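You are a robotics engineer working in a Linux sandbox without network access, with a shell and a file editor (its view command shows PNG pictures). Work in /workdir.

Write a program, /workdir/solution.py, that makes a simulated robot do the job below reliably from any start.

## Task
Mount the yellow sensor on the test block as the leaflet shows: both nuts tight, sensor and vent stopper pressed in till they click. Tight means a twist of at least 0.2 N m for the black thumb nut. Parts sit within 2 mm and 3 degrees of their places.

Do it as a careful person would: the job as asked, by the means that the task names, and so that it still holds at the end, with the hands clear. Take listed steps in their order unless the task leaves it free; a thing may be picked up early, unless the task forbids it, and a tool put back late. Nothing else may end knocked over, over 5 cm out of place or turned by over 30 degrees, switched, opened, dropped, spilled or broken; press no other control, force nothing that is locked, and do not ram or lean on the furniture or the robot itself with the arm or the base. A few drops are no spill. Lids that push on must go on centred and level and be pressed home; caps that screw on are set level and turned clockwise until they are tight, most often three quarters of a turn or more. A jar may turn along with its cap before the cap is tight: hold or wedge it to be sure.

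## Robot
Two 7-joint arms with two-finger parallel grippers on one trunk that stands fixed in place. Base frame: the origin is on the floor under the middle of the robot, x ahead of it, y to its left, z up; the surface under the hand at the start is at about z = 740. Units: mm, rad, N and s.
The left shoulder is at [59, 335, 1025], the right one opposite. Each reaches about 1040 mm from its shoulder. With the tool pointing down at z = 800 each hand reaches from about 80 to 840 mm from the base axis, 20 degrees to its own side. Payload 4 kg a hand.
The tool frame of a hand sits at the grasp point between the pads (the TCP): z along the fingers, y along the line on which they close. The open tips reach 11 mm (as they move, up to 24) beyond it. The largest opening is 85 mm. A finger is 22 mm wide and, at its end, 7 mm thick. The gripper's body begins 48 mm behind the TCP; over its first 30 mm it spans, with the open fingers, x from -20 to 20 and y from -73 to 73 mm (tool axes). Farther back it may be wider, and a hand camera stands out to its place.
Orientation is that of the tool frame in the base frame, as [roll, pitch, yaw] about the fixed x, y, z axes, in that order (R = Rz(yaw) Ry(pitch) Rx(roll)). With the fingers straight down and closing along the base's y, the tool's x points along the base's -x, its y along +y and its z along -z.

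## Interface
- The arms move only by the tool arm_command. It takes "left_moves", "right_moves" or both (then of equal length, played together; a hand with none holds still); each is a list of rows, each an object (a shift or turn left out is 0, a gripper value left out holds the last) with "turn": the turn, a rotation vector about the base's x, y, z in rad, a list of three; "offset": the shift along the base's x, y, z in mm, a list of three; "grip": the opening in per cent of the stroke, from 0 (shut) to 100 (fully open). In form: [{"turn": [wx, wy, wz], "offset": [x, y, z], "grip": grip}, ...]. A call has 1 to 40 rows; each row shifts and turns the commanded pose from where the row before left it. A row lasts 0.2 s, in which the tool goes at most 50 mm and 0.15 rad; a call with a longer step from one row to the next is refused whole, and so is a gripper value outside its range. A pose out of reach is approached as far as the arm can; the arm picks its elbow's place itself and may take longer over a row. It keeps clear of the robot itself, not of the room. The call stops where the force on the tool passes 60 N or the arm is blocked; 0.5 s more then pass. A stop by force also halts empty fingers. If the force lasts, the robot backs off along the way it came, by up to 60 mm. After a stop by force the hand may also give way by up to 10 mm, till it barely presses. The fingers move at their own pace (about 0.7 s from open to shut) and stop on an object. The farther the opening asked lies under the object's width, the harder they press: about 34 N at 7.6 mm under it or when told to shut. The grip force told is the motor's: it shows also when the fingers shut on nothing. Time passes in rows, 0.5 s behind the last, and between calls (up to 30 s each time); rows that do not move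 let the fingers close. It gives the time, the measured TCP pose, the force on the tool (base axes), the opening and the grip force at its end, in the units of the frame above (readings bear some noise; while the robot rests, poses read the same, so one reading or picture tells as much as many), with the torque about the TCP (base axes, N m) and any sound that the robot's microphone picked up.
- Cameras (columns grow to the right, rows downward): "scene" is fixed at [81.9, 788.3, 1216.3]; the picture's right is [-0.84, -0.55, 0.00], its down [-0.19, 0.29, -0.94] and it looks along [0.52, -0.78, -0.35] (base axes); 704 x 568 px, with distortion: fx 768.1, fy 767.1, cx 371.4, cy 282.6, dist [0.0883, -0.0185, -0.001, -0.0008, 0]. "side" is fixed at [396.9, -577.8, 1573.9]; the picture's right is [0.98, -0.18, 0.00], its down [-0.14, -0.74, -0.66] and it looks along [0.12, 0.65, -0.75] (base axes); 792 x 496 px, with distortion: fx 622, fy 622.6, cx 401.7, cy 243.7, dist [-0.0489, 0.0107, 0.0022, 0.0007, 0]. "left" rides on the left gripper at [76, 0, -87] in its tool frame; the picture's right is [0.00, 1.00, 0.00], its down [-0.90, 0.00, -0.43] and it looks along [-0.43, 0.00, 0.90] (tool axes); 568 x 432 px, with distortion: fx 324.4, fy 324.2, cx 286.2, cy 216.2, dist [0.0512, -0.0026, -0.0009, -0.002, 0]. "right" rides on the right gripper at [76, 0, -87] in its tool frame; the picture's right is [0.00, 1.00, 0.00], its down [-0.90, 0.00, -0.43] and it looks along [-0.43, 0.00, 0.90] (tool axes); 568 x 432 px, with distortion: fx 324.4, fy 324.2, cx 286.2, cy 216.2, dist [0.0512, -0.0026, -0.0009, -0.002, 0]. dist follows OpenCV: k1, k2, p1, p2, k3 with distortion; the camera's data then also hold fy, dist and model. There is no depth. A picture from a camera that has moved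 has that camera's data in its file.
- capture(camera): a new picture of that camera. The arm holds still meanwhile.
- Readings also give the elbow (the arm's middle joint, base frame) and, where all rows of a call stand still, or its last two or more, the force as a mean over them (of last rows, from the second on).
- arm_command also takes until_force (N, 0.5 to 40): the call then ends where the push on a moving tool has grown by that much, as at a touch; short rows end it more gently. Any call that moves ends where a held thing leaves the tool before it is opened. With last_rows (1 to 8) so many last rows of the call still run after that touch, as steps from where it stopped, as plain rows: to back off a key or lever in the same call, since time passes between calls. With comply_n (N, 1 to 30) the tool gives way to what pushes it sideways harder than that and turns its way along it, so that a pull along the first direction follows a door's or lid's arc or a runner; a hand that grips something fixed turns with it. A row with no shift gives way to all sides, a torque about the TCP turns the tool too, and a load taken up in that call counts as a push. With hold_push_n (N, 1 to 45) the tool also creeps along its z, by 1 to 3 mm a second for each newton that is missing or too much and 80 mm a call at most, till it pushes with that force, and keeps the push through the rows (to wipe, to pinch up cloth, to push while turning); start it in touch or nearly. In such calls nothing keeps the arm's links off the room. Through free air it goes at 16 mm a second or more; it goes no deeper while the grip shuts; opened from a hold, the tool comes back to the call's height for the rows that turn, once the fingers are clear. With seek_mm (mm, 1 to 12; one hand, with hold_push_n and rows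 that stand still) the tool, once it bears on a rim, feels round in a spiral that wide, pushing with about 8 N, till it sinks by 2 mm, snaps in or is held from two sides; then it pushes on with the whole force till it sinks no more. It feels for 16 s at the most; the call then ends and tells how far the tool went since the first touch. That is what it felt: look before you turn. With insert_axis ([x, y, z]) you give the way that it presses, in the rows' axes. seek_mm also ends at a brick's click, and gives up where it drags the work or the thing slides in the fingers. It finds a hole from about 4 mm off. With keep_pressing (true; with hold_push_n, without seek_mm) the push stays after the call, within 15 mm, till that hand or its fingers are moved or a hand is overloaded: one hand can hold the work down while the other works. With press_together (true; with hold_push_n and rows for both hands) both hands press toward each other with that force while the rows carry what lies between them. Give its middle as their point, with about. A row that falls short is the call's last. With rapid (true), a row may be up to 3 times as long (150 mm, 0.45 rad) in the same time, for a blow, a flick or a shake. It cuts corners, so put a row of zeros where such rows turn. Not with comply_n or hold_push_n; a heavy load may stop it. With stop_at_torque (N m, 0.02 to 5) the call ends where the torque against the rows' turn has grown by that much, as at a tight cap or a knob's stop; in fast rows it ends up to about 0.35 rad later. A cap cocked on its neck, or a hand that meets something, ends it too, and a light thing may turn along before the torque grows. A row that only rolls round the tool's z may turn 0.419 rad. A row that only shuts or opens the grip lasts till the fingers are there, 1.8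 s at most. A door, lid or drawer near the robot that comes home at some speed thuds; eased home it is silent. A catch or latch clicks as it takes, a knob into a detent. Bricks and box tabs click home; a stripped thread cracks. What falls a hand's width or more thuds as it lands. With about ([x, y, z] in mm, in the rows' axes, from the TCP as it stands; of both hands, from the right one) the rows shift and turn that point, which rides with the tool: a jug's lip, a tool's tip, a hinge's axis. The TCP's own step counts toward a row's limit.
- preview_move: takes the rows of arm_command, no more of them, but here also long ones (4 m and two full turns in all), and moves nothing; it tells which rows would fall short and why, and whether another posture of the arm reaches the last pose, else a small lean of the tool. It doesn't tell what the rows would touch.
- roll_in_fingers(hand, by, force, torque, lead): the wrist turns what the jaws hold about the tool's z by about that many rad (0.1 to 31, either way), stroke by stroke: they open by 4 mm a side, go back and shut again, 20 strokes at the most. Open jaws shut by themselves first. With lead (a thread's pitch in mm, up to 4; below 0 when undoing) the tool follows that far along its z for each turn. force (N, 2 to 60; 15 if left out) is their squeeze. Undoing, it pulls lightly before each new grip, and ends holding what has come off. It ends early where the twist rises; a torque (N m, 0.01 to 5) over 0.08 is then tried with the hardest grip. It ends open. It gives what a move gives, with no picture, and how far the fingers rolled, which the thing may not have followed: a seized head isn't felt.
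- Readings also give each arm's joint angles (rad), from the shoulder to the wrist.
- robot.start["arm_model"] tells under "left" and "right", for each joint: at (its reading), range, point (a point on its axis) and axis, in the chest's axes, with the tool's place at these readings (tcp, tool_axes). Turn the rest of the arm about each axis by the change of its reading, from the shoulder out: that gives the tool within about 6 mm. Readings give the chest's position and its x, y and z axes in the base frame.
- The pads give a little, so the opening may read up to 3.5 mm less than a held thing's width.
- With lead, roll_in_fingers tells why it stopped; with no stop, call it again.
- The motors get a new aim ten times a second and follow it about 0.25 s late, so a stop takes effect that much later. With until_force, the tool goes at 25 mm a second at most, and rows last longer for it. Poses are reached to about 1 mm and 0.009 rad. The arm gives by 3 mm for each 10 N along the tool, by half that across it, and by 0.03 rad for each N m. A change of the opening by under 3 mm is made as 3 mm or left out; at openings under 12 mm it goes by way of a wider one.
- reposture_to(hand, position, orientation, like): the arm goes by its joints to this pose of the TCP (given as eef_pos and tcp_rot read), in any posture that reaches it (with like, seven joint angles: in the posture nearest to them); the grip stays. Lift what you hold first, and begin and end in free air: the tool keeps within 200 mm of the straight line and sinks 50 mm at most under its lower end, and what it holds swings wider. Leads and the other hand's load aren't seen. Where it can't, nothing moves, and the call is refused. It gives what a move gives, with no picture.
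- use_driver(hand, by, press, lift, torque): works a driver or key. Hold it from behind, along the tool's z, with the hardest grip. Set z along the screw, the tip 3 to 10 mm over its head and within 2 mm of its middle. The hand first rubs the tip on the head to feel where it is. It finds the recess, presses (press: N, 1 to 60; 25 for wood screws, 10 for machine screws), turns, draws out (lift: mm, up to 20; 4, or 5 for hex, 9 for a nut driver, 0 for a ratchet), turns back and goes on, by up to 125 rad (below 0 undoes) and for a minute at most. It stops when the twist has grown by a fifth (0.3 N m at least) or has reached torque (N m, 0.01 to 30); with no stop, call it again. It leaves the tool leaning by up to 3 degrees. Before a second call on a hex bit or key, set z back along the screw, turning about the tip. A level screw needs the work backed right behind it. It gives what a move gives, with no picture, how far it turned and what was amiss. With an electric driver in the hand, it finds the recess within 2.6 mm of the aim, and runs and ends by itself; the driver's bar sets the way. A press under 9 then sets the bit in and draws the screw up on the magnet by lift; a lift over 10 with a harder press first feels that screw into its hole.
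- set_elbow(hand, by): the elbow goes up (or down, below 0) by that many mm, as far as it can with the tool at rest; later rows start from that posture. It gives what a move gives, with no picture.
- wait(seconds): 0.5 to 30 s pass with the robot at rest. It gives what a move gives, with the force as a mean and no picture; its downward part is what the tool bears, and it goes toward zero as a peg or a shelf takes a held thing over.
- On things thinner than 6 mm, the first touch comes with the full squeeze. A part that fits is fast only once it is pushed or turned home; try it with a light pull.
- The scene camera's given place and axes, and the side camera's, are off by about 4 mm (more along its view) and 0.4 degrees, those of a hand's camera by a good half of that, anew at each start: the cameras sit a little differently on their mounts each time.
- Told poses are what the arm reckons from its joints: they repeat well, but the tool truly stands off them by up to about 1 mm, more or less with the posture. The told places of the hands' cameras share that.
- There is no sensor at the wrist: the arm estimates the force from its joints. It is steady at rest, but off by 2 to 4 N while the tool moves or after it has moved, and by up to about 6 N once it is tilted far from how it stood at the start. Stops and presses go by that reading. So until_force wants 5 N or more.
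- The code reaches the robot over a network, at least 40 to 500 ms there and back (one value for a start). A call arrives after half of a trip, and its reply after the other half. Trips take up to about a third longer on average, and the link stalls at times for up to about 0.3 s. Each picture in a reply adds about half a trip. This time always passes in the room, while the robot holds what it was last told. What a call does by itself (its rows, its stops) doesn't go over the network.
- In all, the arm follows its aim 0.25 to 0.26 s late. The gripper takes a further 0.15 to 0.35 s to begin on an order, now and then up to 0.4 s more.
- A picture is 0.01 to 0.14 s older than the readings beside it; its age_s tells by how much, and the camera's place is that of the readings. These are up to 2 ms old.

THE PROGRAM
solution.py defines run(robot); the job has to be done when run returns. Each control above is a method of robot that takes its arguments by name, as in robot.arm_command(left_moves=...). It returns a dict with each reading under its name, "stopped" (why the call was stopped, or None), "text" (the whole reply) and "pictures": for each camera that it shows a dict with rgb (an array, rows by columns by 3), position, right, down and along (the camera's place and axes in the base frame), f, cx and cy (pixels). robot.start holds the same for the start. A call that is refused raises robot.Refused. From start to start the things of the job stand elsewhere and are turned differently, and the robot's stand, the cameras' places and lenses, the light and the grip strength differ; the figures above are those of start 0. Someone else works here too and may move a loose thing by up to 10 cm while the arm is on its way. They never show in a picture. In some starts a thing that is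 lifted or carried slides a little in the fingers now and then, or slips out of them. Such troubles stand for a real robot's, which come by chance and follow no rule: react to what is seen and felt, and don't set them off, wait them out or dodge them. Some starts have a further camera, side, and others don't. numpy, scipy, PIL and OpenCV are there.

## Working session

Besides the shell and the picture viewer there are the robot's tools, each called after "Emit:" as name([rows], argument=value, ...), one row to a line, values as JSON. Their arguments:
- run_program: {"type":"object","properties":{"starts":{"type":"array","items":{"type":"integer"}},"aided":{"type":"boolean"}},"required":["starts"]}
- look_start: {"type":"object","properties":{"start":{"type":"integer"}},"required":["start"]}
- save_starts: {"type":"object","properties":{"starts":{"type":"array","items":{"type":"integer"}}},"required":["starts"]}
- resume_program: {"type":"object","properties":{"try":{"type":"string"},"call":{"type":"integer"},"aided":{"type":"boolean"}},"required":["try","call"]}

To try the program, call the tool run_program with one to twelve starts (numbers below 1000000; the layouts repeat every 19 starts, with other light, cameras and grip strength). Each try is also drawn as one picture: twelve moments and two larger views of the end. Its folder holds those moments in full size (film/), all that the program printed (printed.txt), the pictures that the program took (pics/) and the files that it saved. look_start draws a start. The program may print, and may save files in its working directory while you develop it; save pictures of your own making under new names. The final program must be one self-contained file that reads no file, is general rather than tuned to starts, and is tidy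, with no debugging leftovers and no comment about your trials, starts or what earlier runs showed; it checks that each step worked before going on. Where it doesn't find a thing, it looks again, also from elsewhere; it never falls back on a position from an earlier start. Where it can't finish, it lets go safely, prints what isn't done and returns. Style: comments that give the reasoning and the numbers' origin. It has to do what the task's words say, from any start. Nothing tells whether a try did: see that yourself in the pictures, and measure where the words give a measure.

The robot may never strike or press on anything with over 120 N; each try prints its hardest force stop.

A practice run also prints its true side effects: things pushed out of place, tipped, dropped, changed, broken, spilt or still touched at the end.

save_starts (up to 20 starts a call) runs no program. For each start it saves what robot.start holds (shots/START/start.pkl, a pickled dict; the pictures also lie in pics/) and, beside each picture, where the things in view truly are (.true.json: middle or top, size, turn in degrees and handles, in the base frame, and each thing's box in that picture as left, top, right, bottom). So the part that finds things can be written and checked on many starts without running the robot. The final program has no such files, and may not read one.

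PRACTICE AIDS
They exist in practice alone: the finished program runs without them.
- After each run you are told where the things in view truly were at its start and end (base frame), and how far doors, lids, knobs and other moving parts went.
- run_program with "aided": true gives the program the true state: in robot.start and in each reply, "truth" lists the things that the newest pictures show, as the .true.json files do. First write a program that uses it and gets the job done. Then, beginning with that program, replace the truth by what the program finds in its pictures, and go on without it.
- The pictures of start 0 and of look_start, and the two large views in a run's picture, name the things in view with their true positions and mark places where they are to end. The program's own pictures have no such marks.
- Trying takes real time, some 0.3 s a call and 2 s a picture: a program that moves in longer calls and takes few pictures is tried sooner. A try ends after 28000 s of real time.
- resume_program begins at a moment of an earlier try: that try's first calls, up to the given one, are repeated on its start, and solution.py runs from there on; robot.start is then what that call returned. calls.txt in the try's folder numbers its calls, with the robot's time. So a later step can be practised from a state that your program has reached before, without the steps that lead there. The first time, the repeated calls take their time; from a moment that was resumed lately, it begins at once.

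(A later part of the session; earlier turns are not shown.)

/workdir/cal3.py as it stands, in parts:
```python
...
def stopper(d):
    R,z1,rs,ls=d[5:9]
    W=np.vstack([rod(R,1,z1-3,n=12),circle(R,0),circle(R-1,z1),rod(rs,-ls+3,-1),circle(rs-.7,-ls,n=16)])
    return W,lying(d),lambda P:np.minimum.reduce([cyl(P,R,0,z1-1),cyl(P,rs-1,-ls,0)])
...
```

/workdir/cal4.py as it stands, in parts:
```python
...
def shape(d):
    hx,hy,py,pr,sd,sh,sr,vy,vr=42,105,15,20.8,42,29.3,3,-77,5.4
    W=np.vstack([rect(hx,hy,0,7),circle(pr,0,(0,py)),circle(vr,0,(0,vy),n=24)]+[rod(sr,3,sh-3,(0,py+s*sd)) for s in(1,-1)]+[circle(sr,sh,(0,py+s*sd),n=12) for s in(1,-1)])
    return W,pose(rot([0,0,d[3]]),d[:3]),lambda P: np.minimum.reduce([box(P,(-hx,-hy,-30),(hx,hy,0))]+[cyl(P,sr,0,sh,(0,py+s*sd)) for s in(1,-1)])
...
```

```bash
cd /workdir; cat > p1_model.py <<'E'
"""Mount the yellow sensor on the test block, in the order of the leaflet.

Centring ring, adapter flange, two claw clamps, two thumb nuts, sensor, vent stopper.
Everything is found in the hand cameras' pictures: colour proposes a thing, then the edges of
its model are fitted to the picture. Units are mm, rad and N; poses are 4 x 4 matrices.
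"""
import itertools

import cv2
import numpy as np
from scipy.spatial.transform import Rotation

# ---------------------------------------------------------------------------- geometry

TABLE = 740.0                                   # from the robot's description
UP = np.array([0.0, 0.0, 1.0])
DOWN = np.diag([-1.0, 1.0, -1.0])               # tool axes with the fingers straight down
inv = np.linalg.inv
norm = np.linalg.norm


def turn(vector):
    return Rotation.from_rotvec(vector).as_matrix()


def turn_of(matrix):
    return Rotation.from_matrix(matrix[:3, :3]).as_rotvec()


def frame(axes=np.eye(3), at=(0, 0, 0)):
    pose = np.eye(4)
    pose[:3, :3], pose[:3, 3] = axes, at
    return pose


def shifted(pose, by):
    return frame(pose[:3, :3], pose[:3, 3] + by)


def apply(pose, points):
    return np.asarray(points) @ pose[:3, :3].T + pose[:3, 3]


def unit(vectors):
    return vectors / np.maximum(norm(vectors, axis=-1, keepdims=True), 1e-9)


def angle_between(a, b):
    return float(np.arccos(np.clip(unit(a) @ unit(b), -1, 1)))


def wrap(angle):
    return (angle + np.pi) % (2 * np.pi) - np.pi


# A wire is a table of points with a tangent and a radius each. With radius 0 it is a sharp
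# edge; otherwise it is the core of a round bar, whose outline depends on the point of view.

def arc(radius, z, centre=(0, 0), span=(0, 2 * np.pi), bar=0.0, count=40):
    a = span[0] + (span[1] - span[0]) * (np.arange(count) + 0.5) / count
    return np.c_[centre[0] + radius * np.cos(a), centre[1] + radius * np.sin(a), 0 * a + z,
                 -np.sin(a), np.cos(a), 0 * a, 0 * a + bar]


def line(a, b, count, bar=0.0):
    a, b = np.array(a, float), np.array(b, float)
    steps = (np.arange(count)[:, None] + 0.5) / count
    return np.c_[a + steps * (b - a), np.tile(unit(b - a), (count, 1)), np.full(count, bar)]


def rod(radius, z0, z1, count, centre=(0, 0)):
    return np.vstack([line((*centre, z0), (*centre, z1), count, s * radius) for s in (1, -1)])


def rectangle(hx, hy, corner):
    """The straight parts of a rounded rectangle at z = 0, a point every 5 mm."""
    x, y = hx - corner, hy - corner
    return np.vstack([line((s * hx, -y, 0), (s * hx, y, 0), int(y / 2.5)) for s in (1, -1)]
                     + [line((-x, s * hy, 0), (x, s * hy, 0), int(x / 2.5)) for s in (1, -1)])


# A solid is a function that gives the distance of points from it (negative inside).

def outside(*excess):
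    excess = np.stack(excess, -1)
    return norm(np.maximum(excess, 0), axis=-1) + np.minimum(excess.max(-1), 0)


def cylinder(radius, z0, z1, centre=(0, 0)):
    return lambda p: outside(np.hypot(p[..., 0] - centre[0], p[..., 1] - centre[1]) - radius,
                             np.abs(p[..., 2] - (z0 + z1) / 2) - (z1 - z0) / 2)


def cuboid(low, high):
    middle, half = np.add(low, high) / 2, np.subtract(high, low) / 2
    return lambda p: outside(*np.moveaxis(np.abs(p - middle) - half, -1, 0))


def union(*solids):
    return lambda p: np.minimum.reduce([solid(p) for solid in solids])


def without(solid, hollow):
    return lambda p: np.maximum(solid(p), -hollow(p))


# ---------------------------------------------------------------------------- the things

class Shape:
    """A kind of thing. All sizes were measured by fitting these models to close pictures.

    wires, solid  its edges and its body, in its own frame
    colour        the colour class (see View.colours) of the patch by which it is spotted
    middle        the middle of that patch, which is also the pivot of its pose
    patch, halo   half sizes (or radii from..to) of the patch and of the bare table round it
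    rest          the height of its origin when it rests on the table
    symmetric     turning it about its z changes nothing
    lying         it rests on its side, with its z level
    """

    def __init__(self, name, wires, solid, colour=None, middle=(0, 0, 0), patch=None, halo=None,
                 rest=0.0, symmetric=True, lying=False):
        self.name, self.wires, self.solid = name, np.vstack(wires), solid
        self.colour, self.middle = colour, np.array(middle, float)
        self.patch, self.halo, self.rest = patch, halo, rest
        self.symmetric, self.lying = symmetric, lying

    def resting(self, xy, yaw, table):
        """Its pose on the table with the middle over xy."""
        axes = turn(yaw * UP) @ turn([0, np.pi / 2 if self.lying else 0, 0])
        origin = np.r_[xy[:2], 0] - axes @ self.middle
        return frame(axes, [origin[0], origin[1], table + self.rest])


class Thing:
    def __init__(self, shape, pose, support=1.0):
        self.shape, self.pose, self.support = shape, pose, support

    @property
    def middle(self):
        return apply(self.pose, self.shape.middle)

    def distance(self, points):
        return self.shape.solid(apply(inv(self.pose), points))


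# The block's frame lies in the middle of its top face, with y from the vent to the port.
PORT, VENT, STUDS = (0, 15), (0, -77), ((0, 57), (0, -27))
STUD_HEIGHT = 30.0
BLOCK = Shape(
    'test block',
    [rectangle(42, 105, 7), arc(20.8, 0, PORT), arc(5.4, 0, VENT, count=20)]
    + [rod(3, 3, 26, 8, stud) for stud in STUDS]
    + [arc(3, STUD_HEIGHT - 0.7, stud, count=10) for stud in STUDS],
    union(cuboid((-42, -105, -34), (42, 105, 0)), cuboid((-52, -130, -34), (52, 130, -26)),
          cuboid((42, -9, -34), (72, 9, -6)), cuboid((70, -17, -34), (82, 17, 0)),    # pipe, cap
          *[cylinder(3, 0, STUD_HEIGHT - 0.7, stud) for stud in STUDS]),
    'grey', patch=(38, 100), halo=(75, 155), rest=34, symmetric=False)
STAND = Shape(
    'sensor stand', [rectangle(25, 55, 1), arc(7, 0, (0, 28), count=20), arc(5, 0, (0, -32), count=16)],
    cuboid((-25, -55, -22), (25, 55, 0)),
    'grey', patch=(21, 51), halo=(40, 70), rest=22, symmetric=False)
# Ring, flange, clamp and nut have their origin at the foot, under the middle of their hole.
RING = Shape(
    'centring ring',
    [arc(22.5, 5, bar=2.8, count=60), arc(22.5, 5, bar=-2.8, count=60), arc(17.4, 10), arc(19.4, 9.3)],
    union(lambda p: np.hypot(np.hypot(p[..., 0], p[..., 1]) - 22.5, p[..., 2] - 5) - 2.8,
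          without(cylinder(19.4, 0, 9.3), cylinder(17.6, -9, 19))),
    'grey', (0, 0, 7), (18, 24), (29, 35))
FLANGE = Shape(
    'adapter flange',
    [arc(27.5, 6, count=70), arc(11.4, 30, count=30), arc(7.3, 30, count=20), rod(11.4, 15, 28, 5)],
    union(cylinder(27.5, 0, 6), cylinder(11.4, 6, 30)),
    'grey', (0, 0, 6), (13, 25), (33, 39))
CLAMP = Shape(                                  # x points to its hollow end, which faces the flange
    'claw clamp',
    [line((-11, -11, 18), (-11, 11, 18), 14), arc(3.5, 18, count=20),
     arc(22, 18, (42.6, 0), (np.pi - 0.35, np.pi + 0.35), count=12)]
    + [line((-7, s * 15, 18), (18.5, s * 15, 18), 16) for s in (1, -1)]
    + [line((-7, s * 15, 0), (14, s * 15, 0), 8) for s in (1, -1)]
    + [arc(3, 18, (19.5, s * 12), (0, s * 1.5), count=4) for s in (1, -1)],
    without(cuboid((-11, -15, 0), (22.5, 15, 18)), cylinder(22, -9, 29, (42.6, 0))),
    'red', (5, 0, 15), (0, 12), (28, 34), symmetric=False)
NUT = Shape(
    'thumb nut', [arc(12.8, 15.7), arc(3.2, 16, count=16), arc(12.8, 5.3, count=24), rod(12.8, 6, 15, 4)],
    union(cylinder(12.8, 5.3, 15.7), cylinder(8, 0, 6)),
    'grey', (0, 0, 12), (0, 10), (19, 25))
# Sensor and stopper have their origin at the shoulder; the stem points along -z.
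SENSOR = Shape(
    'yellow sensor',
    [rod(16.1, 2, 53, 18), arc(16, 0), arc(16.2, 15.8), arc(16.2, 41.8), arc(15.2, 55.6),
     rod(5.9, -12, -1, 6), arc(5, -16, count=14), rod(6.5, 57, 63, 3), arc(6.5, 63.7, count=14)],
    union(cylinder(16, 0, 54.8), cylinder(5.2, -16, 0), cylinder(6.5, 0, 63.7)),
    'yellow', (0, 0, 29), (0, 10), (26, 44), rest=16.2, lying=True)
STOPPER = Shape(
    'vent stopper',
    [rod(8.9, 1, 13, 10), arc(8.9, 0, count=30), arc(7.9, 16, count=30), rod(3.9, -9, -1, 7),
     arc(3.2, -12, count=14)],
    union(cylinder(8.9, 0, 15), cylinder(3.3, -12, 0)),
    'green', (0, 0, 8), (0, 6), (17, 23), rest=9, lying=True)

# ---------------------------------------------------------------------------- the gripper

# The hand camera in the tool frame, as the pictures' own data give it.
CAMERA_MOUNT = frame([[0, -0.9028, -0.4301], [1, 0, 0], [0, -0.4301, 0.9028]], [75.7, 0, -87.7])
FULL_OPENING = 85.0


def tip_length(opening):
    """How far the tips reach beyond the TCP: 11 when open, swung forward on 57 mm links."""
    return 11 + np.sqrt(57.15 ** 2 - (opening / 2 - 5.2) ** 2) - 43.3


def finger_boxes(opening):
    """Pad, its backing and the links of both fingers, as (low, high) corners in the tool frame."""
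    y, tip = opening / 2, tip_length(opening)
    boxes = [((-11, y, tip - 38), (11, y + 7, tip)), ((-10, y + 7, tip - 44), (10, y + 14, tip - 6)),
             ((-16, y, tip - 60), (16, y + 34, tip - 41)), ((-20, y, tip - 90), (20, 75, tip - 55))]
    return boxes + [((x0, -y1, z0), (x1, -y0, z1)) for (x0, y0, z0), (x1, y1, z1) in boxes]


# Palm, camera, the box opposite to it, the wrist's own camera housing, and the wrist.
HAND_BOXES = [((-20, -40, -100), (20, 40, -47)), ((60, -16, -118), (100, 16, -81)),
              ((-56, -20, -122), (-30, 20, -82)), ((30, -50, -175), (82, 50, -135)),
              ((-42, -42, -310), (42, 42, -100))]


def box_points(low, high, spacing):
    """Points on the faces of a box."""
    axes = [np.linspace(a, b, int(np.ceil((b - a) / spacing)) + 1) for a, b in zip(low, high)]
    points = np.stack(np.meshgrid(*axes, indexing='ij'), -1).reshape(-1, 3)
    return points[(np.isclose(points, low) | np.isclose(points, high)).any(1)]


def finger_points(opening):
    return np.vstack([box_points(*box, 7 if k % 4 < 2 else 14)
                      for k, box in enumerate(finger_boxes(opening))])


HAND_POINTS = np.vstack([box_points(*box, 25) for box in HAND_BOXES])
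# The edges of the open pads that stand out against the table in the hand's own picture.
OPEN_PADS = Shape(
    'open pads',
    [line(a * np.array([1, s, 1]), b * np.array([1, s, 1]), count) for s in (1, -1) for a, b, count in (
        ((11, 43.5, 11), (11, 48.5, 11), 6), ((8, 42.5, 11), (-8, 42.5, 11), 8),
        ((-11, 42.5, 7), (-11, 42.5, -18), 12))],
    None)
E
cat > p2_vision.py <<'E'


# ---------------------------------------------------------------------------- pictures

def sample(image, pixels):
    pixels = pixels.astype(np.float32)
    return cv2.remap(image, pixels[..., 0], pixels[..., 1], cv2.INTER_LINEAR)


class View:
    """One picture of a hand camera. Its pose is steadier than the arm's readings (0.15 mm
    against 0.6 mm), so the tool's pose at that moment is taken from it, too."""

    def __init__(self, picture, opening, mount_error):
        self.lens = [picture[key] for key in ('f', 'fy', 'cx', 'cy', 'dist')]
        axes = np.array([picture['right'], picture['down'], picture['along']]).T
        self.told = frame(turn(turn_of(axes)), picture['position'])
        self.tool = self.told @ inv(CAMERA_MOUNT)
        self.camera = self.told @ mount_error
        self.rgb = picture['rgb'].astype(np.float32)
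        smooth = cv2.GaussianBlur(self.rgb, (0, 0), 0.7)
        self.slope = [cv2.Sobel(smooth, -1, dx, 1 - dx, scale=1 / 8) for dx in (1, 0)]
        self.clear = np.zeros(self.rgb.shape[:2], np.uint8)      # where no finger is in the way
        self.clear[4:-4, 4:-4] = 1
        for box in finger_boxes(opening):
            pixels = self.project(apply(self.tool, box_points(*box, 100)))
            hull = cv2.convexHull(np.clip(pixels, -2000, 2000).astype(np.int32))
            cv2.fillConvexPoly(self.clear, hull, 0)
        self.clear = cv2.erode(self.clear, np.ones((7, 7), np.uint8))
        self.colours = self.classify()

    def project(self, points, camera=None):
        fx, fy, cx, cy, (k1, k2, p1, p2, _) = self.lens
        local = apply(inv(self.camera if camera is None else camera), points)
        depth = np.maximum(local[..., 2], 1)
        x, y = local[..., 0] / depth, local[..., 1] / depth
        r2 = np.minimum(x * x + y * y, 2)       # the lens model holds only inside the picture
        gain = 1 + k1 * r2 + k2 * r2 * r2
        xy, xx, yy = np.clip(x * y, -2, 2), np.minimum(x * x, 2), np.minimum(y * y, 2)
        return np.stack([fx * (x * gain + 2 * p1 * xy + p2 * (r2 + 2 * xx)) + cx,
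                         fy * (y * gain + p1 * (r2 + 2 * yy) + 2 * p2 * xy) + cy], -1)

    def classify(self):
        """Colour classes from ratios of the channels, which shade and exposure leave alone.

        Greenness is about 0 on grey things, 0.06 to 0.25 on the table and over 0.33 on the
        stopper; warmth (red over blue, less the camera's cast) is over 1 on red and yellow.
        """
        log = np.log(cv2.GaussianBlur(self.rgb, (0, 0), 1.0) + 4)
        green = log[..., 1] - (log[..., 0] + log[..., 2]) / 2
        warm = log[..., 0] - log[..., 2]
        table = (green > 0.06) & (green < 0.3) & (np.abs(warm) < 0.5)
        if table.any():
            warm = warm - np.median(warm[table])
        return {'table': table, 'grey': (green <= 0.06) & (warm < 0.6),
                'red': (warm > 0.6) & (green < 0), 'yellow': (warm > 0.6) & (green > 0.1),
                'green': (green >= 0.3) & (warm < 0.4)}

    def shows(self, points):
        return sample(self.clear, self.project(points).reshape(1, -1, 2))[0] > 0

    def outline(self, wires, pose, camera=None):
        """The places and tangents, in the base frame, of the edges that these wires show."""
        points, tangents = apply(pose, wires[:, :3]), wires[:, 3:6] @ pose[:3, :3].T
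        eye = (self.camera if camera is None else camera)[:3, 3]
        return points + wires[:, 6:] * unit(np.cross(tangents, eye - points)), tangents

    def visible_wires(self, thing, others=()):
        """The thing's wires that neither it, the other things nor the fingers hide."""
        wires = thing.shape.wires
        if thing.shape.solid is None:
            return wires
        points, _ = self.outline(wires, thing.pose)
        steps = np.r_[np.arange(1, 15, 1.0), np.arange(15, 90, 2.5)][:, None]
        rays = points[:, None] + unit(self.camera[:3, 3] - points)[:, None] * steps
        seen = self.shows(points) & (thing.distance(rays).min(1) > -0.25)
        for other in others:
            seen &= other.distance(rays).min(1) > 1
        return wires[seen]

    def normals(self, wires, pose):
        points, tangents = self.outline(wires, pose)
        pixels = self.project(points)
        along = unit(self.project(points + 0.1 * tangents) - pixels)
        return pixels, along, along[:, ::-1] * [-1, 1]

    def contrast(self, pixels, normal):
        """Grey levels per pixel across the edge, for each colour; pixels is (edges, trials, 2)."""
        return (sample(self.slope[0], pixels) * normal[:, None, :1]
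                + sample(self.slope[1], pixels) * normal[:, None, 1:])

    def find_edges(self, wires, pose, reach):
        """For each wire point the nearest strong edge across it: place, normal and weight."""
        pixels, along, normal = self.normals(wires, pose)
        offsets = np.arange(-reach, reach + 0.01, 0.25)
        across = pixels[:, None] + normal[:, None] * offsets[:, None]
        slope = sum(self.contrast(across + k * along[:, None], normal) for k in (-1, 0, 1))
        slope = cv2.GaussianBlur(norm(slope, axis=2) / 5.2, (7, 1), 1.5)
        peaks = np.zeros(slope.shape)
        peaks[:, 1:-1] = (slope[:, 1:-1] >= slope[:, :-2]) & (slope[:, 1:-1] > slope[:, 2:])
        merit = peaks * slope * np.exp(-0.5 * (offsets / (0.6 * reach)) ** 2)
        best = np.clip(merit.argmax(1), 1, len(offsets) - 2)
        a, b, c = (slope[np.arange(len(best)), best + k] for k in (-1, 0, 1))
        offset = offsets[best] + 0.25 * np.clip(0.5 * (a - c) / np.minimum(a - 2 * b + c, -1e-6), -1, 1)
        strength = b * (merit.max(1) > 0)       # grain alone gives about 0.5
        return pixels + normal * offset[:, None], normal, strength ** 2 / (strength ** 2 + 2.0 ** 2)


# ---------------------------------------------------------------------------- fitting

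def solve(scene, spread, reaches):
    """Fit unknowns so that model edges fall on picture edges (robust Gauss-Newton).

    scene(x) lists (view, camera pose, thing, things that may hide it); spread is how far each
    unknown may be from 0; reaches are the search widths of the rounds, in pixels.
    Returns x and the support: the share of the visible edges that the pictures confirm.
    """
    spread = np.array(spread, float)
    z = np.zeros(len(spread))
    for reach in reaches:
        found = []
        for k, (view, camera, thing, others) in enumerate(scene(z * spread)):
            view.camera = camera
            wires = view.visible_wires(thing, others)
            if len(wires) >= 8:
                found.append((k, wires, *view.find_edges(wires, thing.pose, reach)))
        if not found:
            return z * spread, 0.0

        def misses(trial):
            rows, gaps = scene(trial * spread), []
            for k, wires, pixels, normal, _ in found:
                view, camera, thing, _ = rows[k]
                points, _ = view.outline(wires, thing.pose, camera)
                gaps.append(((view.project(points, camera) - pixels) * normal).sum(1))
            return np.concatenate(gaps)

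        trust = np.concatenate([row[4] for row in found])
        miss = misses(z)
        slopes = np.array([(misses(z + 1e-3 * e) - miss) / 1e-3 for e in np.eye(len(z))]).T
        step = np.zeros(len(z))
        for _ in range(8):
            weight = trust / (1 + ((miss + slopes @ step) / max(0.5, reach / 5)) ** 2)
            step = -np.linalg.solve(slopes.T @ (slopes * weight[:, None]) + np.eye(len(z)),
                                    slopes.T @ (weight * miss) + z)
        z = z + step
    return z * spread, float(np.mean(trust * np.exp(-0.5 * (misses(z) / 0.8) ** 2)))


def nudged(thing, x, axes=np.eye(3)):
    """The thing shifted by x[:3] and turned about its middle by x[3:], along the given axes."""
    rotation = turn(axes @ x[3:6]) @ thing.pose[:3, :3]
    return Thing(thing.shape, frame(rotation, thing.middle + axes @ x[:3] - rotation @ thing.shape.middle))


def fit(view, thing, spread, axes=np.eye(3), others=(), reaches=(4, 3, 2, 2)):
    x, support = solve(lambda x: [(view, view.camera, nudged(thing, x, axes), others)], spread, reaches)
    fitted = nudged(thing, x, axes)
    fitted.support = support
    return fitted


def sweep(view, guesses, span, others=()):
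    """Slide each guess over the table by up to span mm; return them with the best-matching first."""
    ranked = []
    for guess in guesses:
        wires = view.visible_wires(guess, others)
        if len(wires) < 20:
            continue
        pixel = norm(guess.middle - view.camera[:3, 3]) / view.lens[0]
        steps = np.linspace(-span, span, 2 * int(min(span / (1.5 * pixel), 10)) + 3)
        shifts = np.array([(x, y, 0) for x in steps for y in steps])
        points, _ = view.outline(wires, guess.pose)
        slope = norm(view.contrast(view.project(points[:, None] + shifts), view.normals(wires, guess.pose)[2]), axis=2)
        merit = (slope / (slope + 8)).mean(0)
        ranked.append(Thing(guess.shape, shifted(guess.pose, shifts[merit.argmax()]), merit.max()))
    return sorted(ranked, key=lambda thing: -thing.support)


def fit_resting(view, thing, others=()):
    """Refine a thing that rests on the table: free in x, y and yaw, nearly fixed otherwise."""
    return fit(view, thing, [5, 5, 0.1, 0.001, 0.001, 0.2], others=others)


# ---------------------------------------------------------------------------- finding things

# The stretch of bench that the arms can work on, as a map with 2 mm cells.
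CELL = 2.0
MAP = np.stack(np.meshgrid(np.arange(280, 1020, CELL), np.arange(-620, 620, CELL), indexing='ij'), -1)


def from_above(view, names, height):
    """Colour classes drawn onto the map at that height, and where the picture shows the map."""
    pixels = view.project(np.dstack([MAP, np.full(MAP.shape[:2], height)]))
    return [sample((view.colours[name] & (view.clear > 0)).astype(np.float32), pixels) for name in names] \
        + [sample(view.clear.astype(np.float32), pixels)]


def stencils(shape, yaw):
    """Weights that average over the shape's patch and over its halo."""
    half = int(np.hypot(*shape.halo) / CELL) if shape in (BLOCK, STAND) else int(shape.halo[1] / CELL)
    x, y = np.mgrid[-half:half + 1, -half:half + 1] * CELL
    if shape in (BLOCK, STAND):
        u, v = np.abs(x * np.cos(yaw) + y * np.sin(yaw)), np.abs(y * np.cos(yaw) - x * np.sin(yaw))
        masks = [(u < shape.patch[0]) & (v < shape.patch[1]),
                 np.abs(np.maximum(u - shape.halo[0], v - shape.halo[1]) + 4) < 4]
    else:
        masks = [(np.hypot(x, y) >= low) & (np.hypot(x, y) <= high) for low, high in (shape.patch, shape.halo)]
    return [(mask / mask.sum()).astype(np.float32) for mask in masks]


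def spot(view, shape, table):
    """Places (x, y, yaw) where the shape's colour lies with bare table round it, best first."""
    colour, bare, shown = from_above(view, (shape.colour, 'table'), table + shape.rest + (0 if shape.lying else shape.middle[2]))
    yaws = np.arange(0, np.pi, np.pi / 24) if shape in (BLOCK, STAND) else [0.0]
    merits = []
    for yaw in yaws:
        patch, halo = stencils(shape, yaw)
        filled, patch_shown, free, halo_shown = (
            cv2.filter2D(image, -1, kernel, borderType=cv2.BORDER_CONSTANT)
            for image, kernel in ((colour, patch), (shown, patch), (bare, halo), (shown, halo)))
        filled, free = filled / np.maximum(patch_shown, 0.9), free / np.maximum(halo_shown, 0.6)
        merits.append(np.where((filled > 0.55) & (free > 0.35), filled + free, 0))
    merit, places = np.max(merits, 0), []
    while merit.max() > 0 and len(places) < 8:
        cell = np.unravel_index(merit.argmax(), merit.shape)
        best = (merit > merit[cell] - 0.02) & (norm(MAP - MAP[cell], axis=-1) < 15)
        places.append((*MAP[best].mean(0), yaws[np.argmax([m[cell] for m in merits])]))
        merit[norm(MAP - MAP[cell], axis=-1) < max(shape.patch[1], 20)] = 0
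    return places


def detect(view, shape, table, known):
    """All things of that shape that rest on the table in this picture, apart from known ones."""
    found = []
    for x, y, yaw in spot(view, shape, table):
        rough = Thing(shape, shape.resting((x, y), yaw, table))
        others = known + found
        if any(other.distance(rough.middle) < 6 for other in others):
            continue
        if shape in (BLOCK, STAND):
            yaws = yaw + np.add.outer([0, np.pi], np.radians(np.arange(-6, 7, 1.5))).ravel()
        else:
            yaws = [0] if shape.symmetric and not shape.lying else np.radians(np.arange(0, 360, 7.5))
        guesses = [Thing(shape, shape.resting((x, y), a, table)) for a in yaws]
        ranked = sweep(view, guesses, 14 if shape is BLOCK else 7, others)
        fits = [fit_resting(view, guess, others) for guess in ranked[:4]]
        best = max(fits, key=lambda thing: thing.support, default=None)
        if best and best.support > SUPPORT:
            found.append(best)
    return found


SUPPORT = 0.2
E
cat > t_det0.py <<'E'
exec(open('p1_model.py').read()+open('p2_vision.py').read())
import pickle,json,sys,time
np.set_printoptions(suppress=True,linewidth=170)
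N={'centring ring':RING,'adapter flange':FLANGE,'claw clamp':CLAMP,'black thumb nut':NUT,'yellow sensor':SENSOR,'vent stopper':STOPPER,'sensor stand':STAND}
for s in map(int,sys.argv[1:]):
    st=pickle.load(open(f'shots/{s}/start.pkl','rb'))
    for h in ('left','right'):
        t0=time.time()
        v=View(st['pictures'][h],85,np.eye(4)); known=[]
        tr=json.load(open(f'shots/{s}/pics/000_{h}.true.json'))['things']
        out=[]
        for sh in (BLOCK,STAND,SENSOR,FLANGE,RING,CLAMP,STOPPER,NUT):
            f=detect(v,sh,TABLE,known); known+=f
            for t in f:
                c=[a for a in tr if N.get(a['name']) is sh and norm(a['centre'][:2]-t.middle[:2])<15]
                ax=t.pose[:3,2 if sh.lying else 0]; yaw=np.degrees(np.arctan2(ax[1],ax[0]))
                if sh is BLOCK: out.append(f'BLOCK{t.middle[:2].round()} {yaw:.0f} {t.support:.2f}')
                elif c: c[0]['ok']=1; out.append(f"{sh.name.split()[1]} {t.support:.2f}"+(f" d{(yaw-c[0]['yaw']+180)%360-180:.0f}" if sh in(CLAMP,SENSOR,STOPPER) else ''))
                else: out.append(f'FALSE-{sh.name.split()[1]}{t.middle[:2].round()} {t.support:.2f}')
        out+=['MISS-'+a['name'].split()[-1] for a in tr if 'ok' not in a and a['name'] in N and v.shows(np.array(a['centre'])+np.array([[20,0,0],[-20,0,0],[0,20,0],[0,-20,0]])).all()]
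        print(s,h[0],f'{time.time()-t0:.0f}s',' | '.join(out))
E
python3 t_det0.py 0 1 2 3 4 5 6 7 8 9 > /tmp/a.txt & python3 t_det0.py 10 11 12 13 14 15 16 17 18 > /tmp/b.txt; wait; cat /tmp/a.txt /tmp/b.txt
```

```text
0 l 25s BLOCK[630. 115.] -1 0.63 | BLOCK[937. 254.] 95 0.47 | BLOCK[875. 149.] -0 0.38 | BLOCK[933.  58.] -113 0.35 | stand 0.86 | sensor 0.71 d0 | flange 0.72 | FALSE-flange[493.  50.] 0.43 | clamp 0.84 d180 | FALSE-clamp[615. 558.] 0.40 | FALSE-clamp[709. 570.] 0.35 | FALSE-clamp[684. 550.] 0.27 | FALSE-clamp[646. 554.] 0.33 | stopper 0.61 d1 | nut 0.80 | MISS-ring
0 r 20s BLOCK[623. 114.] 0 0.83 | BLOCK[927. -90.] -90 0.42 | BLOCK[ 469. -490.] 90 0.35 | BLOCK[864.  -6.] 180 0.46 | FALSE-stand[618.   2.] 0.48 | stand 0.49 | sensor 0.74 d0 | FALSE-flange[486.  44.] 0.35 | clamp 0.92 d180 | clamp 0.97 d179 | FALSE-clamp[745.  -7.] 0.67 | stopper 0.91 d-1 | nut 0.90 | nut 0.91 | FALSE-nut[ 970. -456.] 0.33 | MISS-ring
1 l 22s BLOCK[627.  63.] 0 0.79 | BLOCK[937. 171.] 65 0.32 | BLOCK[582. 163.] -77 0.22 | BLOCK[954. 554.] 126 0.30 | FALSE-stand[767. 202.] 0.57 | sensor 0.75 d-90 | FALSE-flange[595. 300.] 0.45 | clamp 0.89 d-179 | FALSE-clamp[773. -42.] 0.70 | FALSE-clamp[700. 512.] 0.52 | FALSE-clamp[606. 509.] 0.41 | FALSE-clamp[616. 612.] 0.44 | FALSE-clamp[633. 498.] 0.29 | stopper 0.73 d93 | nut 0.85 | MISS-ring | MISS-flange
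1 r 14s BLOCK[632.  63.] -0 0.88 | BLOCK[874. -77.] 177 0.36 | BLOCK[610. -48.] -177 0.24 | BLOCK[892.  60.] -14 0.42 | flange 0.84 | clamp 0.92 d180 | clamp 0.92 d-179 | FALSE-clamp[773. -60.] 0.55 | nut 0.87 | nut 0.89 | FALSE-nut[752. 228.] 0.44 | FALSE-nut[ 664. -506.] 0.25
2 l 24s BLOCK[578. -36.] 0 0.79 | BLOCK[822.  69.] 180 0.41 | BLOCK[886. 136.] 93 0.55 | BLOCK[780. 120.] -80 0.27 | BLOCK[863. -49.] -134 0.39 | sensor 0.65 d1 | flange 0.81 | ring 0.60 | FALSE-clamp[560. 400.] 0.43 | FALSE-clamp[651. 514.] 0.39 | FALSE-clamp[664. 456.] 0.25 | FALSE-clamp[609. 399.] 0.28 | FALSE-clamp[552. 450.] 0.27 | stopper 0.85 d1 | FALSE-nut[736.  45.] 0.35 | MISS-stand
2 r 12s BLOCK[ 574. -106.] -11 0.22 | BLOCK[ 878. -208.] -63 0.25 | FALSE-stand[ 624. -609.] 0.34 | FALSE-sensor[652. -13.] 0.37 | FALSE-flange[723. -17.] 0.34 | FALSE-flange[ 978. -222.] 0.32 | clamp 0.94 d180 | clamp 0.94 d179 | FALSE-clamp[ 700. -110.] 0.56 | nut 0.81 | FALSE-nut[716. -27.] 0.48 | FALSE-nut[ 976. -239.] 0.38 | MISS-ring
3 l 24s BLOCK[578. 143.] 180 0.64 | BLOCK[790. 288.] -72 0.31 | BLOCK[639. 237.] 105 0.24 | FALSE-stand[916. 329.] 0.50 | FALSE-stand[898. 595.] 0.34 | sensor 0.77 d0 | FALSE-sensor[652.  99.] 0.34 | FALSE-flange[602. 398.] 0.40 | flange 0.85 | clamp 0.93 d-180 | FALSE-clamp[565. 548.] 0.38 | FALSE-clamp[611. 551.] 0.25 | FALSE-clamp[562. 595.] 0.29 | FALSE-clamp[646. 551.] 0.33 | stopper 0.61 d3 | FALSE-nut[764. 345.] 0.38 | MISS-ring
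3 r 16s BLOCK[775.  60.] -178 0.42 | BLOCK[547.  89.] 180 0.47 | FALSE-stand[602.  47.] 0.44 | sensor 0.60 d180 | FALSE-sensor[658. 136.] 0.40 | flange 0.83 | FALSE-flange[855. -35.] 0.37 | clamp 0.91 d-179 | clamp 0.91 d-180 | FALSE-clamp[ 689. -110.] 0.64 | nut 0.86 | nut 0.86 | FALSE-nut[534. 226.] 0.48 | FALSE-nut[557. 222.] 0.25
4 l 25s BLOCK[579.  63.] 0 0.85 | BLOCK[906. 272.] 90 0.45 | BLOCK[833. 209.] -179 0.50 | BLOCK[856. 102.] 20 0.40 | BLOCK[758. 208.] -66 0.24 | BLOCK[749. 113.] -124 0.27 | sensor 0.77 d0 | FALSE-flange[453.  68.] 0.41 | FALSE-clamp[561. 498.] 0.39 | clamp 0.55 d-0 | FALSE-clamp[650. 511.] 0.40 | FALSE-clamp[649. 603.] 0.43 | FALSE-clamp[630. 496.] 0.41 | MISS-ring | MISS-stopper | MISS-stand
4 r 10s BLOCK[580.  70.] -0 0.71 | BLOCK[892. -52.] -89 0.38 | BLOCK[847.  41.] -5 0.36 | BLOCK[951.  29.] 159 0.24 | FALSE-stand[712. 211.] 0.25 | FALSE-stand[ 706. -500.] 0.42 | FALSE-flange[454.  73.] 0.44 | clamp 0.93 d180 | nut 0.88 | FALSE-nut[688.  59.] 0.46 | nut 0.65 | MISS-ring
5 l 22s BLOCK[631.  16.] 0 0.80 | BLOCK[939. 135.] -93 0.40 | BLOCK[837. 141.] -104 0.39 | BLOCK[950. 503.] 126 0.29 | sensor 0.68 d-179 | FALSE-flange[622. 201.] 0.43 | clamp 0.93 d180 | clamp 0.93 d-180 | FALSE-clamp[695. 457.] 0.43 | FALSE-clamp[609. 457.] 0.47 | FALSE-clamp[727. -59.] 0.60 | FALSE-clamp[690. 560.] 0.47 | FALSE-clamp[618. 559.] 0.42 | stopper 0.85 d2 | MISS-ring
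5 r 10s BLOCK[628.  11.] 0 0.77 | BLOCK[ 856. -123.] 177 0.38 | FALSE-stand[755. 130.] 0.30 | FALSE-flange[ 968. -232.] 0.27 | clamp 0.93 d180 | clamp 0.89 d-180 | FALSE-clamp[724. -85.] 0.63 | nut 0.85 | nut 0.73 | FALSE-nut[ 691. -560.] 0.23
6 l 26s BLOCK[631. -35.] -0 0.84 | BLOCK[902.  51.] 14 0.34 | BLOCK[935. 159.] 94 0.61 | BLOCK[582.  35.] -123 0.30 | BLOCK[810.  62.] -140 0.21 | sensor 0.75 d0 | flange 0.79 | clamp 0.94 d-180 | FALSE-clamp[615. 404.] 0.43 | FALSE-clamp[710. 511.] 0.36 | FALSE-clamp[ 752. -142.] 0.59 | FALSE-clamp[639. 400.] 0.28 | FALSE-clamp[717. 464.] 0.24 | FALSE-clamp[660. 396.] 0.35 | MISS-ring | MISS-stand
6 r 13s BLOCK[628. -36.] 0 0.81 | BLOCK[ 949. -182.] -90 0.37 | BLOCK[880. -73.] 3 0.43 | BLOCK[968. -81.] 103 0.39 | FALSE-stand[749.  95.] 0.39 | ring 0.68 | clamp 0.89 d-180 | clamp 0.93 d-179 | clamp 0.67 d-1 | nut 0.88 | nut 0.71
7 l 27s BLOCK[ 585. -108.] -180 0.65 | BLOCK[876. -50.] 23 0.33 | BLOCK[790. -19.] -83 0.25 | BLOCK[864. 365.] 120 0.38 | sensor 0.64 d0 | FALSE-sensor[ 659. -157.] 0.40 | flange 0.85 | FALSE-flange[594. 167.] 0.47 | clamp 0.59 d-90 | FALSE-clamp[659. 312.] 0.62 | FALSE-clamp[658. 414.] 0.51 | FALSE-clamp[568. 306.] 0.44 | FALSE-clamp[644. 303.] 0.47 | FALSE-clamp[582. 413.] 0.44 | FALSE-clamp[624. 296.] 0.30 | FALSE-clamp[626. 414.] 0.34 | FALSE-nut[571. 517.] 0.35 | FALSE-nut[629. 518.] 0.37 | FALSE-nut[700.  34.] 0.26 | MISS-ring | MISS-nut
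7 r 11s BLOCK[ 582. -135.] 0 0.83 | BLOCK[ 855. -341.] -112 0.33 | BLOCK[ 831. -237.] -2 0.44 | sensor 0.63 d-178 | FALSE-flange[720.  31.] 0.30 | clamp 0.95 d-180 | clamp 0.96 d-180 | nut 0.90 | nut 0.91
8 l 30s BLOCK[581. -49.] -180 0.63 | BLOCK[854.  43.] 27 0.30 | BLOCK[636.  51.] 109 0.24 | BLOCK[774.  76.] -78 0.28 | BLOCK[914.  98.] 115 0.33 | sensor 0.66 d0 | FALSE-sensor[670. -88.] 0.37 | FALSE-clamp[567. 355.] 0.47 | FALSE-clamp[654. 468.] 0.36 | FALSE-clamp[637. 354.] 0.37 | FALSE-clamp[590. 354.] 0.35 | FALSE-clamp[569. 371.] 0.38 | FALSE-clamp[667. 420.] 0.36 | stopper 0.72 d3 | FALSE-nut[408. -56.] 0.30 | MISS-ring | MISS-nut
8 r 14s BLOCK[579. -89.] -0 0.83 | BLOCK[ 809. -192.] -4 0.42 | BLOCK[ 893. -269.] 86 0.45 | BLOCK[641.  21.] 115 0.25 | BLOCK[ 977. -217.] -42 0.46 | BLOCK[1002. -341.] -162 0.33 | flange 0.86 | clamp 0.89 d179 | clamp 0.94 d180 | nut 0.91 | nut 0.89 | MISS-ring | MISS-stand
9 l 32s BLOCK[581.  45.] 180 0.62 | BLOCK[887. 145.] 94 0.45 | BLOCK[825.  75.] -180 0.49 | BLOCK[847. -52.] 16 0.37 | BLOCK[981. 107.] -155 0.35 | stand 0.94 | FALSE-stand[578. -71.] 0.47 | sensor 0.68 d-0 | FALSE-sensor[670.   6.] 0.36 | flange 0.77 | FALSE-flange[439.   9.] 0.40 | clamp 0.95 d179 | clamp 0.94 d-180 | FALSE-clamp[566. 450.] 0.51 | FALSE-clamp[658. 464.] 0.41 | FALSE-clamp[666. 538.] 0.28 | FALSE-clamp[638. 445.] 0.43 | stopper 0.69 d5 | nut 0.88 | MISS-ring
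9 r 15s BLOCK[580.  19.] 0 0.80 | BLOCK[ 827. -128.] 0 0.35 | BLOCK[ 924. -191.] 90 0.42 | BLOCK[1001. -254.] 12 0.33 | stand 0.54 | FALSE-stand[ 551. -553.] 0.39 | FALSE-stand[ 621. -553.] 0.35 | FALSE-flange[436.  11.] 0.43 | clamp 0.96 d180 | clamp 0.94 d-180 | nut 0.89 | nut 0.88 | FALSE-nut[813. 171.] 0.39 | FALSE-nut[814. 128.] 0.34 | MISS-ring
10 l 33s BLOCK[581.  13.] 0 0.66 | BLOCK[865. 235.] 95 0.40 | BLOCK[805. 159.] -178 0.46 | BLOCK[573. 129.] -172 0.35 | BLOCK[766. 221.] -80 0.30 | BLOCK[952. 144.] -161 0.29 | BLOCK[871.  51.] -99 0.38 | sensor 0.79 d2 | flange 0.81 | FALSE-flange[435. -47.] 0.47 | FALSE-flange[991. 520.] 0.38 | clamp 0.93 d-179 | clamp 0.87 d-179 | FALSE-clamp[562. 463.] 0.45 | FALSE-clamp[657. 571.] 0.37 | FALSE-clamp[578. 570.] 0.45 | nut 0.77 | nut 0.84 | FALSE-nut[939. 500.] 0.32 | MISS-ring | MISS-stopper
10 r 14s BLOCK[582.  13.] 0 0.81 | BLOCK[ 863. -113.] -94 0.37 | BLOCK[809. -26.] -178 0.38 | BLOCK[845.  70.] -65 0.39 | BLOCK[644. 170.] 145 0.22 | sensor 0.76 d0 | FALSE-flange[442. -42.] 0.31 | flange 0.95 | clamp 0.96 d-180 | nut 0.88 | FALSE-nut[460. 215.] 0.31 | MISS-ring | MISS-nut
11 l 23s BLOCK[578.  17.] 0 0.64 | BLOCK[889. 125.] 91 0.36 | BLOCK[824.  24.] -2 0.49 | BLOCK[978.  58.] -147 0.37 | stand 0.84 | FALSE-stand[989. 289.] 0.23 | sensor 0.50 d-177 | flange 0.77 | FALSE-flange[435.  72.] 0.36 | FALSE-clamp[565. 446.] 0.40 | FALSE-clamp[650. 556.] 0.43 | FALSE-clamp[651. 455.] 0.37 | FALSE-clamp[593. 447.] 0.34 | FALSE-clamp[665. 505.] 0.33 | stopper 0.80 d-1 | nut 0.81 | MISS-ring
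11 r 13s BLOCK[582.  15.] 0 0.60 | BLOCK[ 865. -205.] -109 0.32 | BLOCK[ 836. -108.] -0 0.42 | BLOCK[648.  92.] 138 0.21 | sensor 0.69 d-2 | clamp 0.90 d-180 | nut 0.89 | FALSE-nut[439.  49.] 0.30 | FALSE-nut[ 752. -566.] 0.25 | MISS-stand
12 l 20s BLOCK[581.  67.] 0 0.81 | BLOCK[892. 262.] 87 0.42 | BLOCK[823. 196.] 175 0.47 | BLOCK[903. 555.] 124 0.28 | FALSE-stand[720. 191.] 0.92 | sensor 0.68 d-89 | flange 0.81 | FALSE-flange[690. 372.] 0.45 | clamp 0.94 d180 | FALSE-clamp[566. 504.] 0.39 | FALSE-clamp[611. 503.] 0.29 | FALSE-clamp[560. 597.] 0.32 | stopper 0.54 d-82 | FALSE-nut[787. -91.] 0.50 | MISS-ring
12 r 9s BLOCK[ 799. -551.] 90 0.24 | BLOCK[ 485. -571.] 90 0.34 | BLOCK[ 627. -552.] -90 0.27 | FALSE-stand[ 914. -530.] 0.37
13 l 26s BLOCK[608. -37.] -0 0.52 | BLOCK[819.  77.] 88 0.41 | BLOCK[845. -11.] 3 0.42 | BLOCK[718.  60.] -67 0.25 | BLOCK[934.  95.] 94 0.52 | FALSE-stand[588. 123.] 0.37 | sensor 0.73 d0 | FALSE-sensor[708. -45.] 0.41 | FALSE-flange[486. -37.] 0.44 | FALSE-clamp[613. 402.] 0.43 | FALSE-clamp[712. 518.] 0.31 | FALSE-clamp[636. 400.] 0.44 | FALSE-clamp[718. 482.] 0.32 | FALSE-clamp[607. 458.] 0.42 | MISS-ring | MISS-flange | MISS-stopper | MISS-stand
13 r 11s BLOCK[611. -70.] -0 0.42 | BLOCK[ 857. -191.] -177 0.32 | FALSE-flange[488. -37.] 0.43 | FALSE-flange[674.  63.] 0.27 | clamp 0.83 d-180 | clamp 0.90 d179 | clamp 0.65 d1 | clamp 0.67 d-1 | nut 0.84 | nut 0.86 | FALSE-nut[ 657. -612.] 0.25 | MISS-ring
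14 l 22s BLOCK[580. -87.] -0 0.78 | BLOCK[789.  12.] 82 0.33 | BLOCK[679.  16.] -86 0.23 | sensor 0.62 d-1 | flange 0.85 | FALSE-flange[445.  93.] 0.29 | FALSE-flange[ 812. -203.] 0.27 | FALSE-flange[945.  43.] 0.30 | clamp 0.93 d-180 | FALSE-clamp[569. 351.] 0.38 | FALSE-clamp[653. 359.] 0.36 | FALSE-clamp[657. 459.] 0.36 | FALSE-clamp[570. 367.] 0.28 | FALSE-clamp[593. 351.] 0.33 | stopper 0.80 d-1 | FALSE-nut[1002.  392.] 0.34 | FALSE-nut[739.  79.] 0.38 | MISS-ring | MISS-stand
14 r 11s BLOCK[580. -84.] -0 0.65 | BLOCK[ 853. -325.] 81 0.40 | BLOCK[ 792. -209.] 1 0.41 | BLOCK[634. -14.] 105 0.31 | BLOCK[ 890. -249.] -175 0.37 | FALSE-flange[732.  82.] 0.25 | clamp 0.87 d179 | nut 0.82 | nut 0.77
15 l 35s BLOCK[580.  64.] 0 0.81 | BLOCK[863. 302.] 100 0.39 | BLOCK[807. 225.] -175 0.46 | BLOCK[831.  94.] 4 0.36 | BLOCK[961. 242.] -160 0.21 | BLOCK[722. 172.] 39 0.22 | sensor 0.64 d1 | flange 0.85 | clamp 0.88 d-179 | FALSE-clamp[562. 501.] 0.48 | FALSE-clamp[ 529. -158.] 0.67 | FALSE-clamp[661. 601.] 0.33 | FALSE-clamp[558. 597.] 0.37 | FALSE-clamp[581. 497.] 0.29 | FALSE-clamp[666. 562.] 0.28 | FALSE-clamp[594. 500.] 0.25 | stopper 0.60 d-0 | nut 0.85 | MISS-ring
15 r 9s BLOCK[579.  63.] -0 0.83 | BLOCK[845.  34.] 179 0.33 | BLOCK[877. -67.] 58 0.27 | flange 0.75 | ring 0.68 | clamp 0.95 d-180 | stopper 0.73 d-5 | nut 0.84 | nut 0.89 | FALSE-nut[702. 231.] 0.38
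16 l 25s BLOCK[573.  97.] -179 0.41 | BLOCK[884. 124.] 83 0.42 | BLOCK[811.  71.] -176 0.49 | BLOCK[620. 157.] 117 0.25 | FALSE-stand[576. -25.] 0.40 | sensor 0.79 d-1 | FALSE-sensor[665.  61.] 0.52 | FALSE-ring[743. 148.] 0.36 | FALSE-clamp[566. 500.] 0.42 | FALSE-clamp[668. 599.] 0.37 | FALSE-clamp[598. 499.] 0.34 | FALSE-clamp[670. 562.] 0.29 | FALSE-clamp[560. 575.] 0.37 | stopper 0.69 d1 | nut 0.85 | nut 0.84 | FALSE-nut[679. 377.] 0.41 | FALSE-nut[741. 232.] 0.36 | FALSE-nut[742. 144.] 0.41 | MISS-flange
16 r 15s BLOCK[578.  66.] 0 0.78 | BLOCK[ 903. -201.] 83 0.39 | BLOCK[822. -96.] 4 0.39 | BLOCK[ 998. -138.] -33 0.43 | FALSE-stand[708. 195.] 0.42 | FALSE-stand[ 574. -505.] 0.35 | FALSE-stand[ 647. -504.] 0.34 | clamp 0.93 d-180 | clamp 0.92 d-179 | stopper 0.79 d2 | nut 0.87 | nut 0.87 | FALSE-nut[676.  55.] 0.48 | FALSE-nut[ 509. -507.] 0.29
17 l 31s BLOCK[675.  98.] -180 0.63 | BLOCK[876. 217.] 101 0.32 | BLOCK[718. 162.] 119 0.26 | BLOCK[843. 120.] -156 0.30 | BLOCK[898.   6.] 15 0.41 | BLOCK[939. 168.] 4 0.37 | sensor 0.70 d1 | FALSE-sensor[766.  61.] 0.59 | FALSE-flange[587. 224.] 0.46 | clamp 0.96 d180 | FALSE-clamp[654. 603.] 0.52 | FALSE-clamp[658. 533.] 0.46 | FALSE-clamp[658. 562.] 0.43 | stopper 0.78 d1 | nut 0.84 | nut 0.78 | FALSE-nut[293. -71.] 0.25 | FALSE-nut[291. 528.] 0.20 | MISS-ring | MISS-flange
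17 r 18s BLOCK[642.  38.] -170 0.31 | BLOCK[870. -39.] -2 0.42 | BLOCK[ 935. -124.] -110 0.33 | BLOCK[741.   6.] -86 0.29 | FALSE-stand[634. 149.] 0.35 | sensor 0.77 d1 | FALSE-sensor[757.  71.] 0.44 | FALSE-flange[589. 218.] 0.41 | clamp 0.95 d-179 | clamp 0.94 d179 | nut 0.90 | nut 0.90 | FALSE-nut[572. 202.] 0.42 | FALSE-nut[ 703. -504.] 0.24 | MISS-ring | MISS-flange
18 l 34s BLOCK[625.  92.] -180 0.57 | BLOCK[887.  74.] 103 0.36 | BLOCK[660. 160.] 119 0.21 | BLOCK[859. -10.] -151 0.39 | BLOCK[800. 117.] -158 0.31 | sensor 0.73 d0 | FALSE-sensor[718.  59.] 0.37 | flange 0.81 | FALSE-flange[500. 186.] 0.39 | clamp 0.88 d-180 | clamp 0.94 d-179 | FALSE-clamp[610. 501.] 0.42 | FALSE-clamp[709. 600.] 0.30 | FALSE-clamp[ 549. -174.] 0.56 | FALSE-clamp[ 638. -206.] 0.55 | FALSE-clamp[624. 500.] 0.42 | FALSE-clamp[715. 569.] 0.27 | stopper 0.95 d178 | nut 0.86 | nut 0.84 | FALSE-nut[582. -46.] 0.50 | FALSE-nut[605. -38.] 0.37 | MISS-ring
18 r 22s BLOCK[605.  32.] -0 0.40 | BLOCK[ 886. -239.] -110 0.33 | BLOCK[ 847. -137.] 3 0.38 | BLOCK[839.  -8.] 4 0.45 | BLOCK[927. -70.] -75 0.44 | FALSE-stand[629. 154.] 0.54 | FALSE-stand[ 624. -509.] 0.38 | FALSE-stand[ 696. -509.] 0.35 | sensor 0.62 d-1 | FALSE-flange[506. 182.] 0.40 | FALSE-flange[671.  -8.] 0.23 | clamp 0.92 d180 | clamp 0.92 d-179 | stopper 0.71 d-9 | nut 0.87 | nut 0.87 | FALSE-nut[750. 227.] 0.32 | FALSE-nut[509. 160.] 0.38 | MISS-ring
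```

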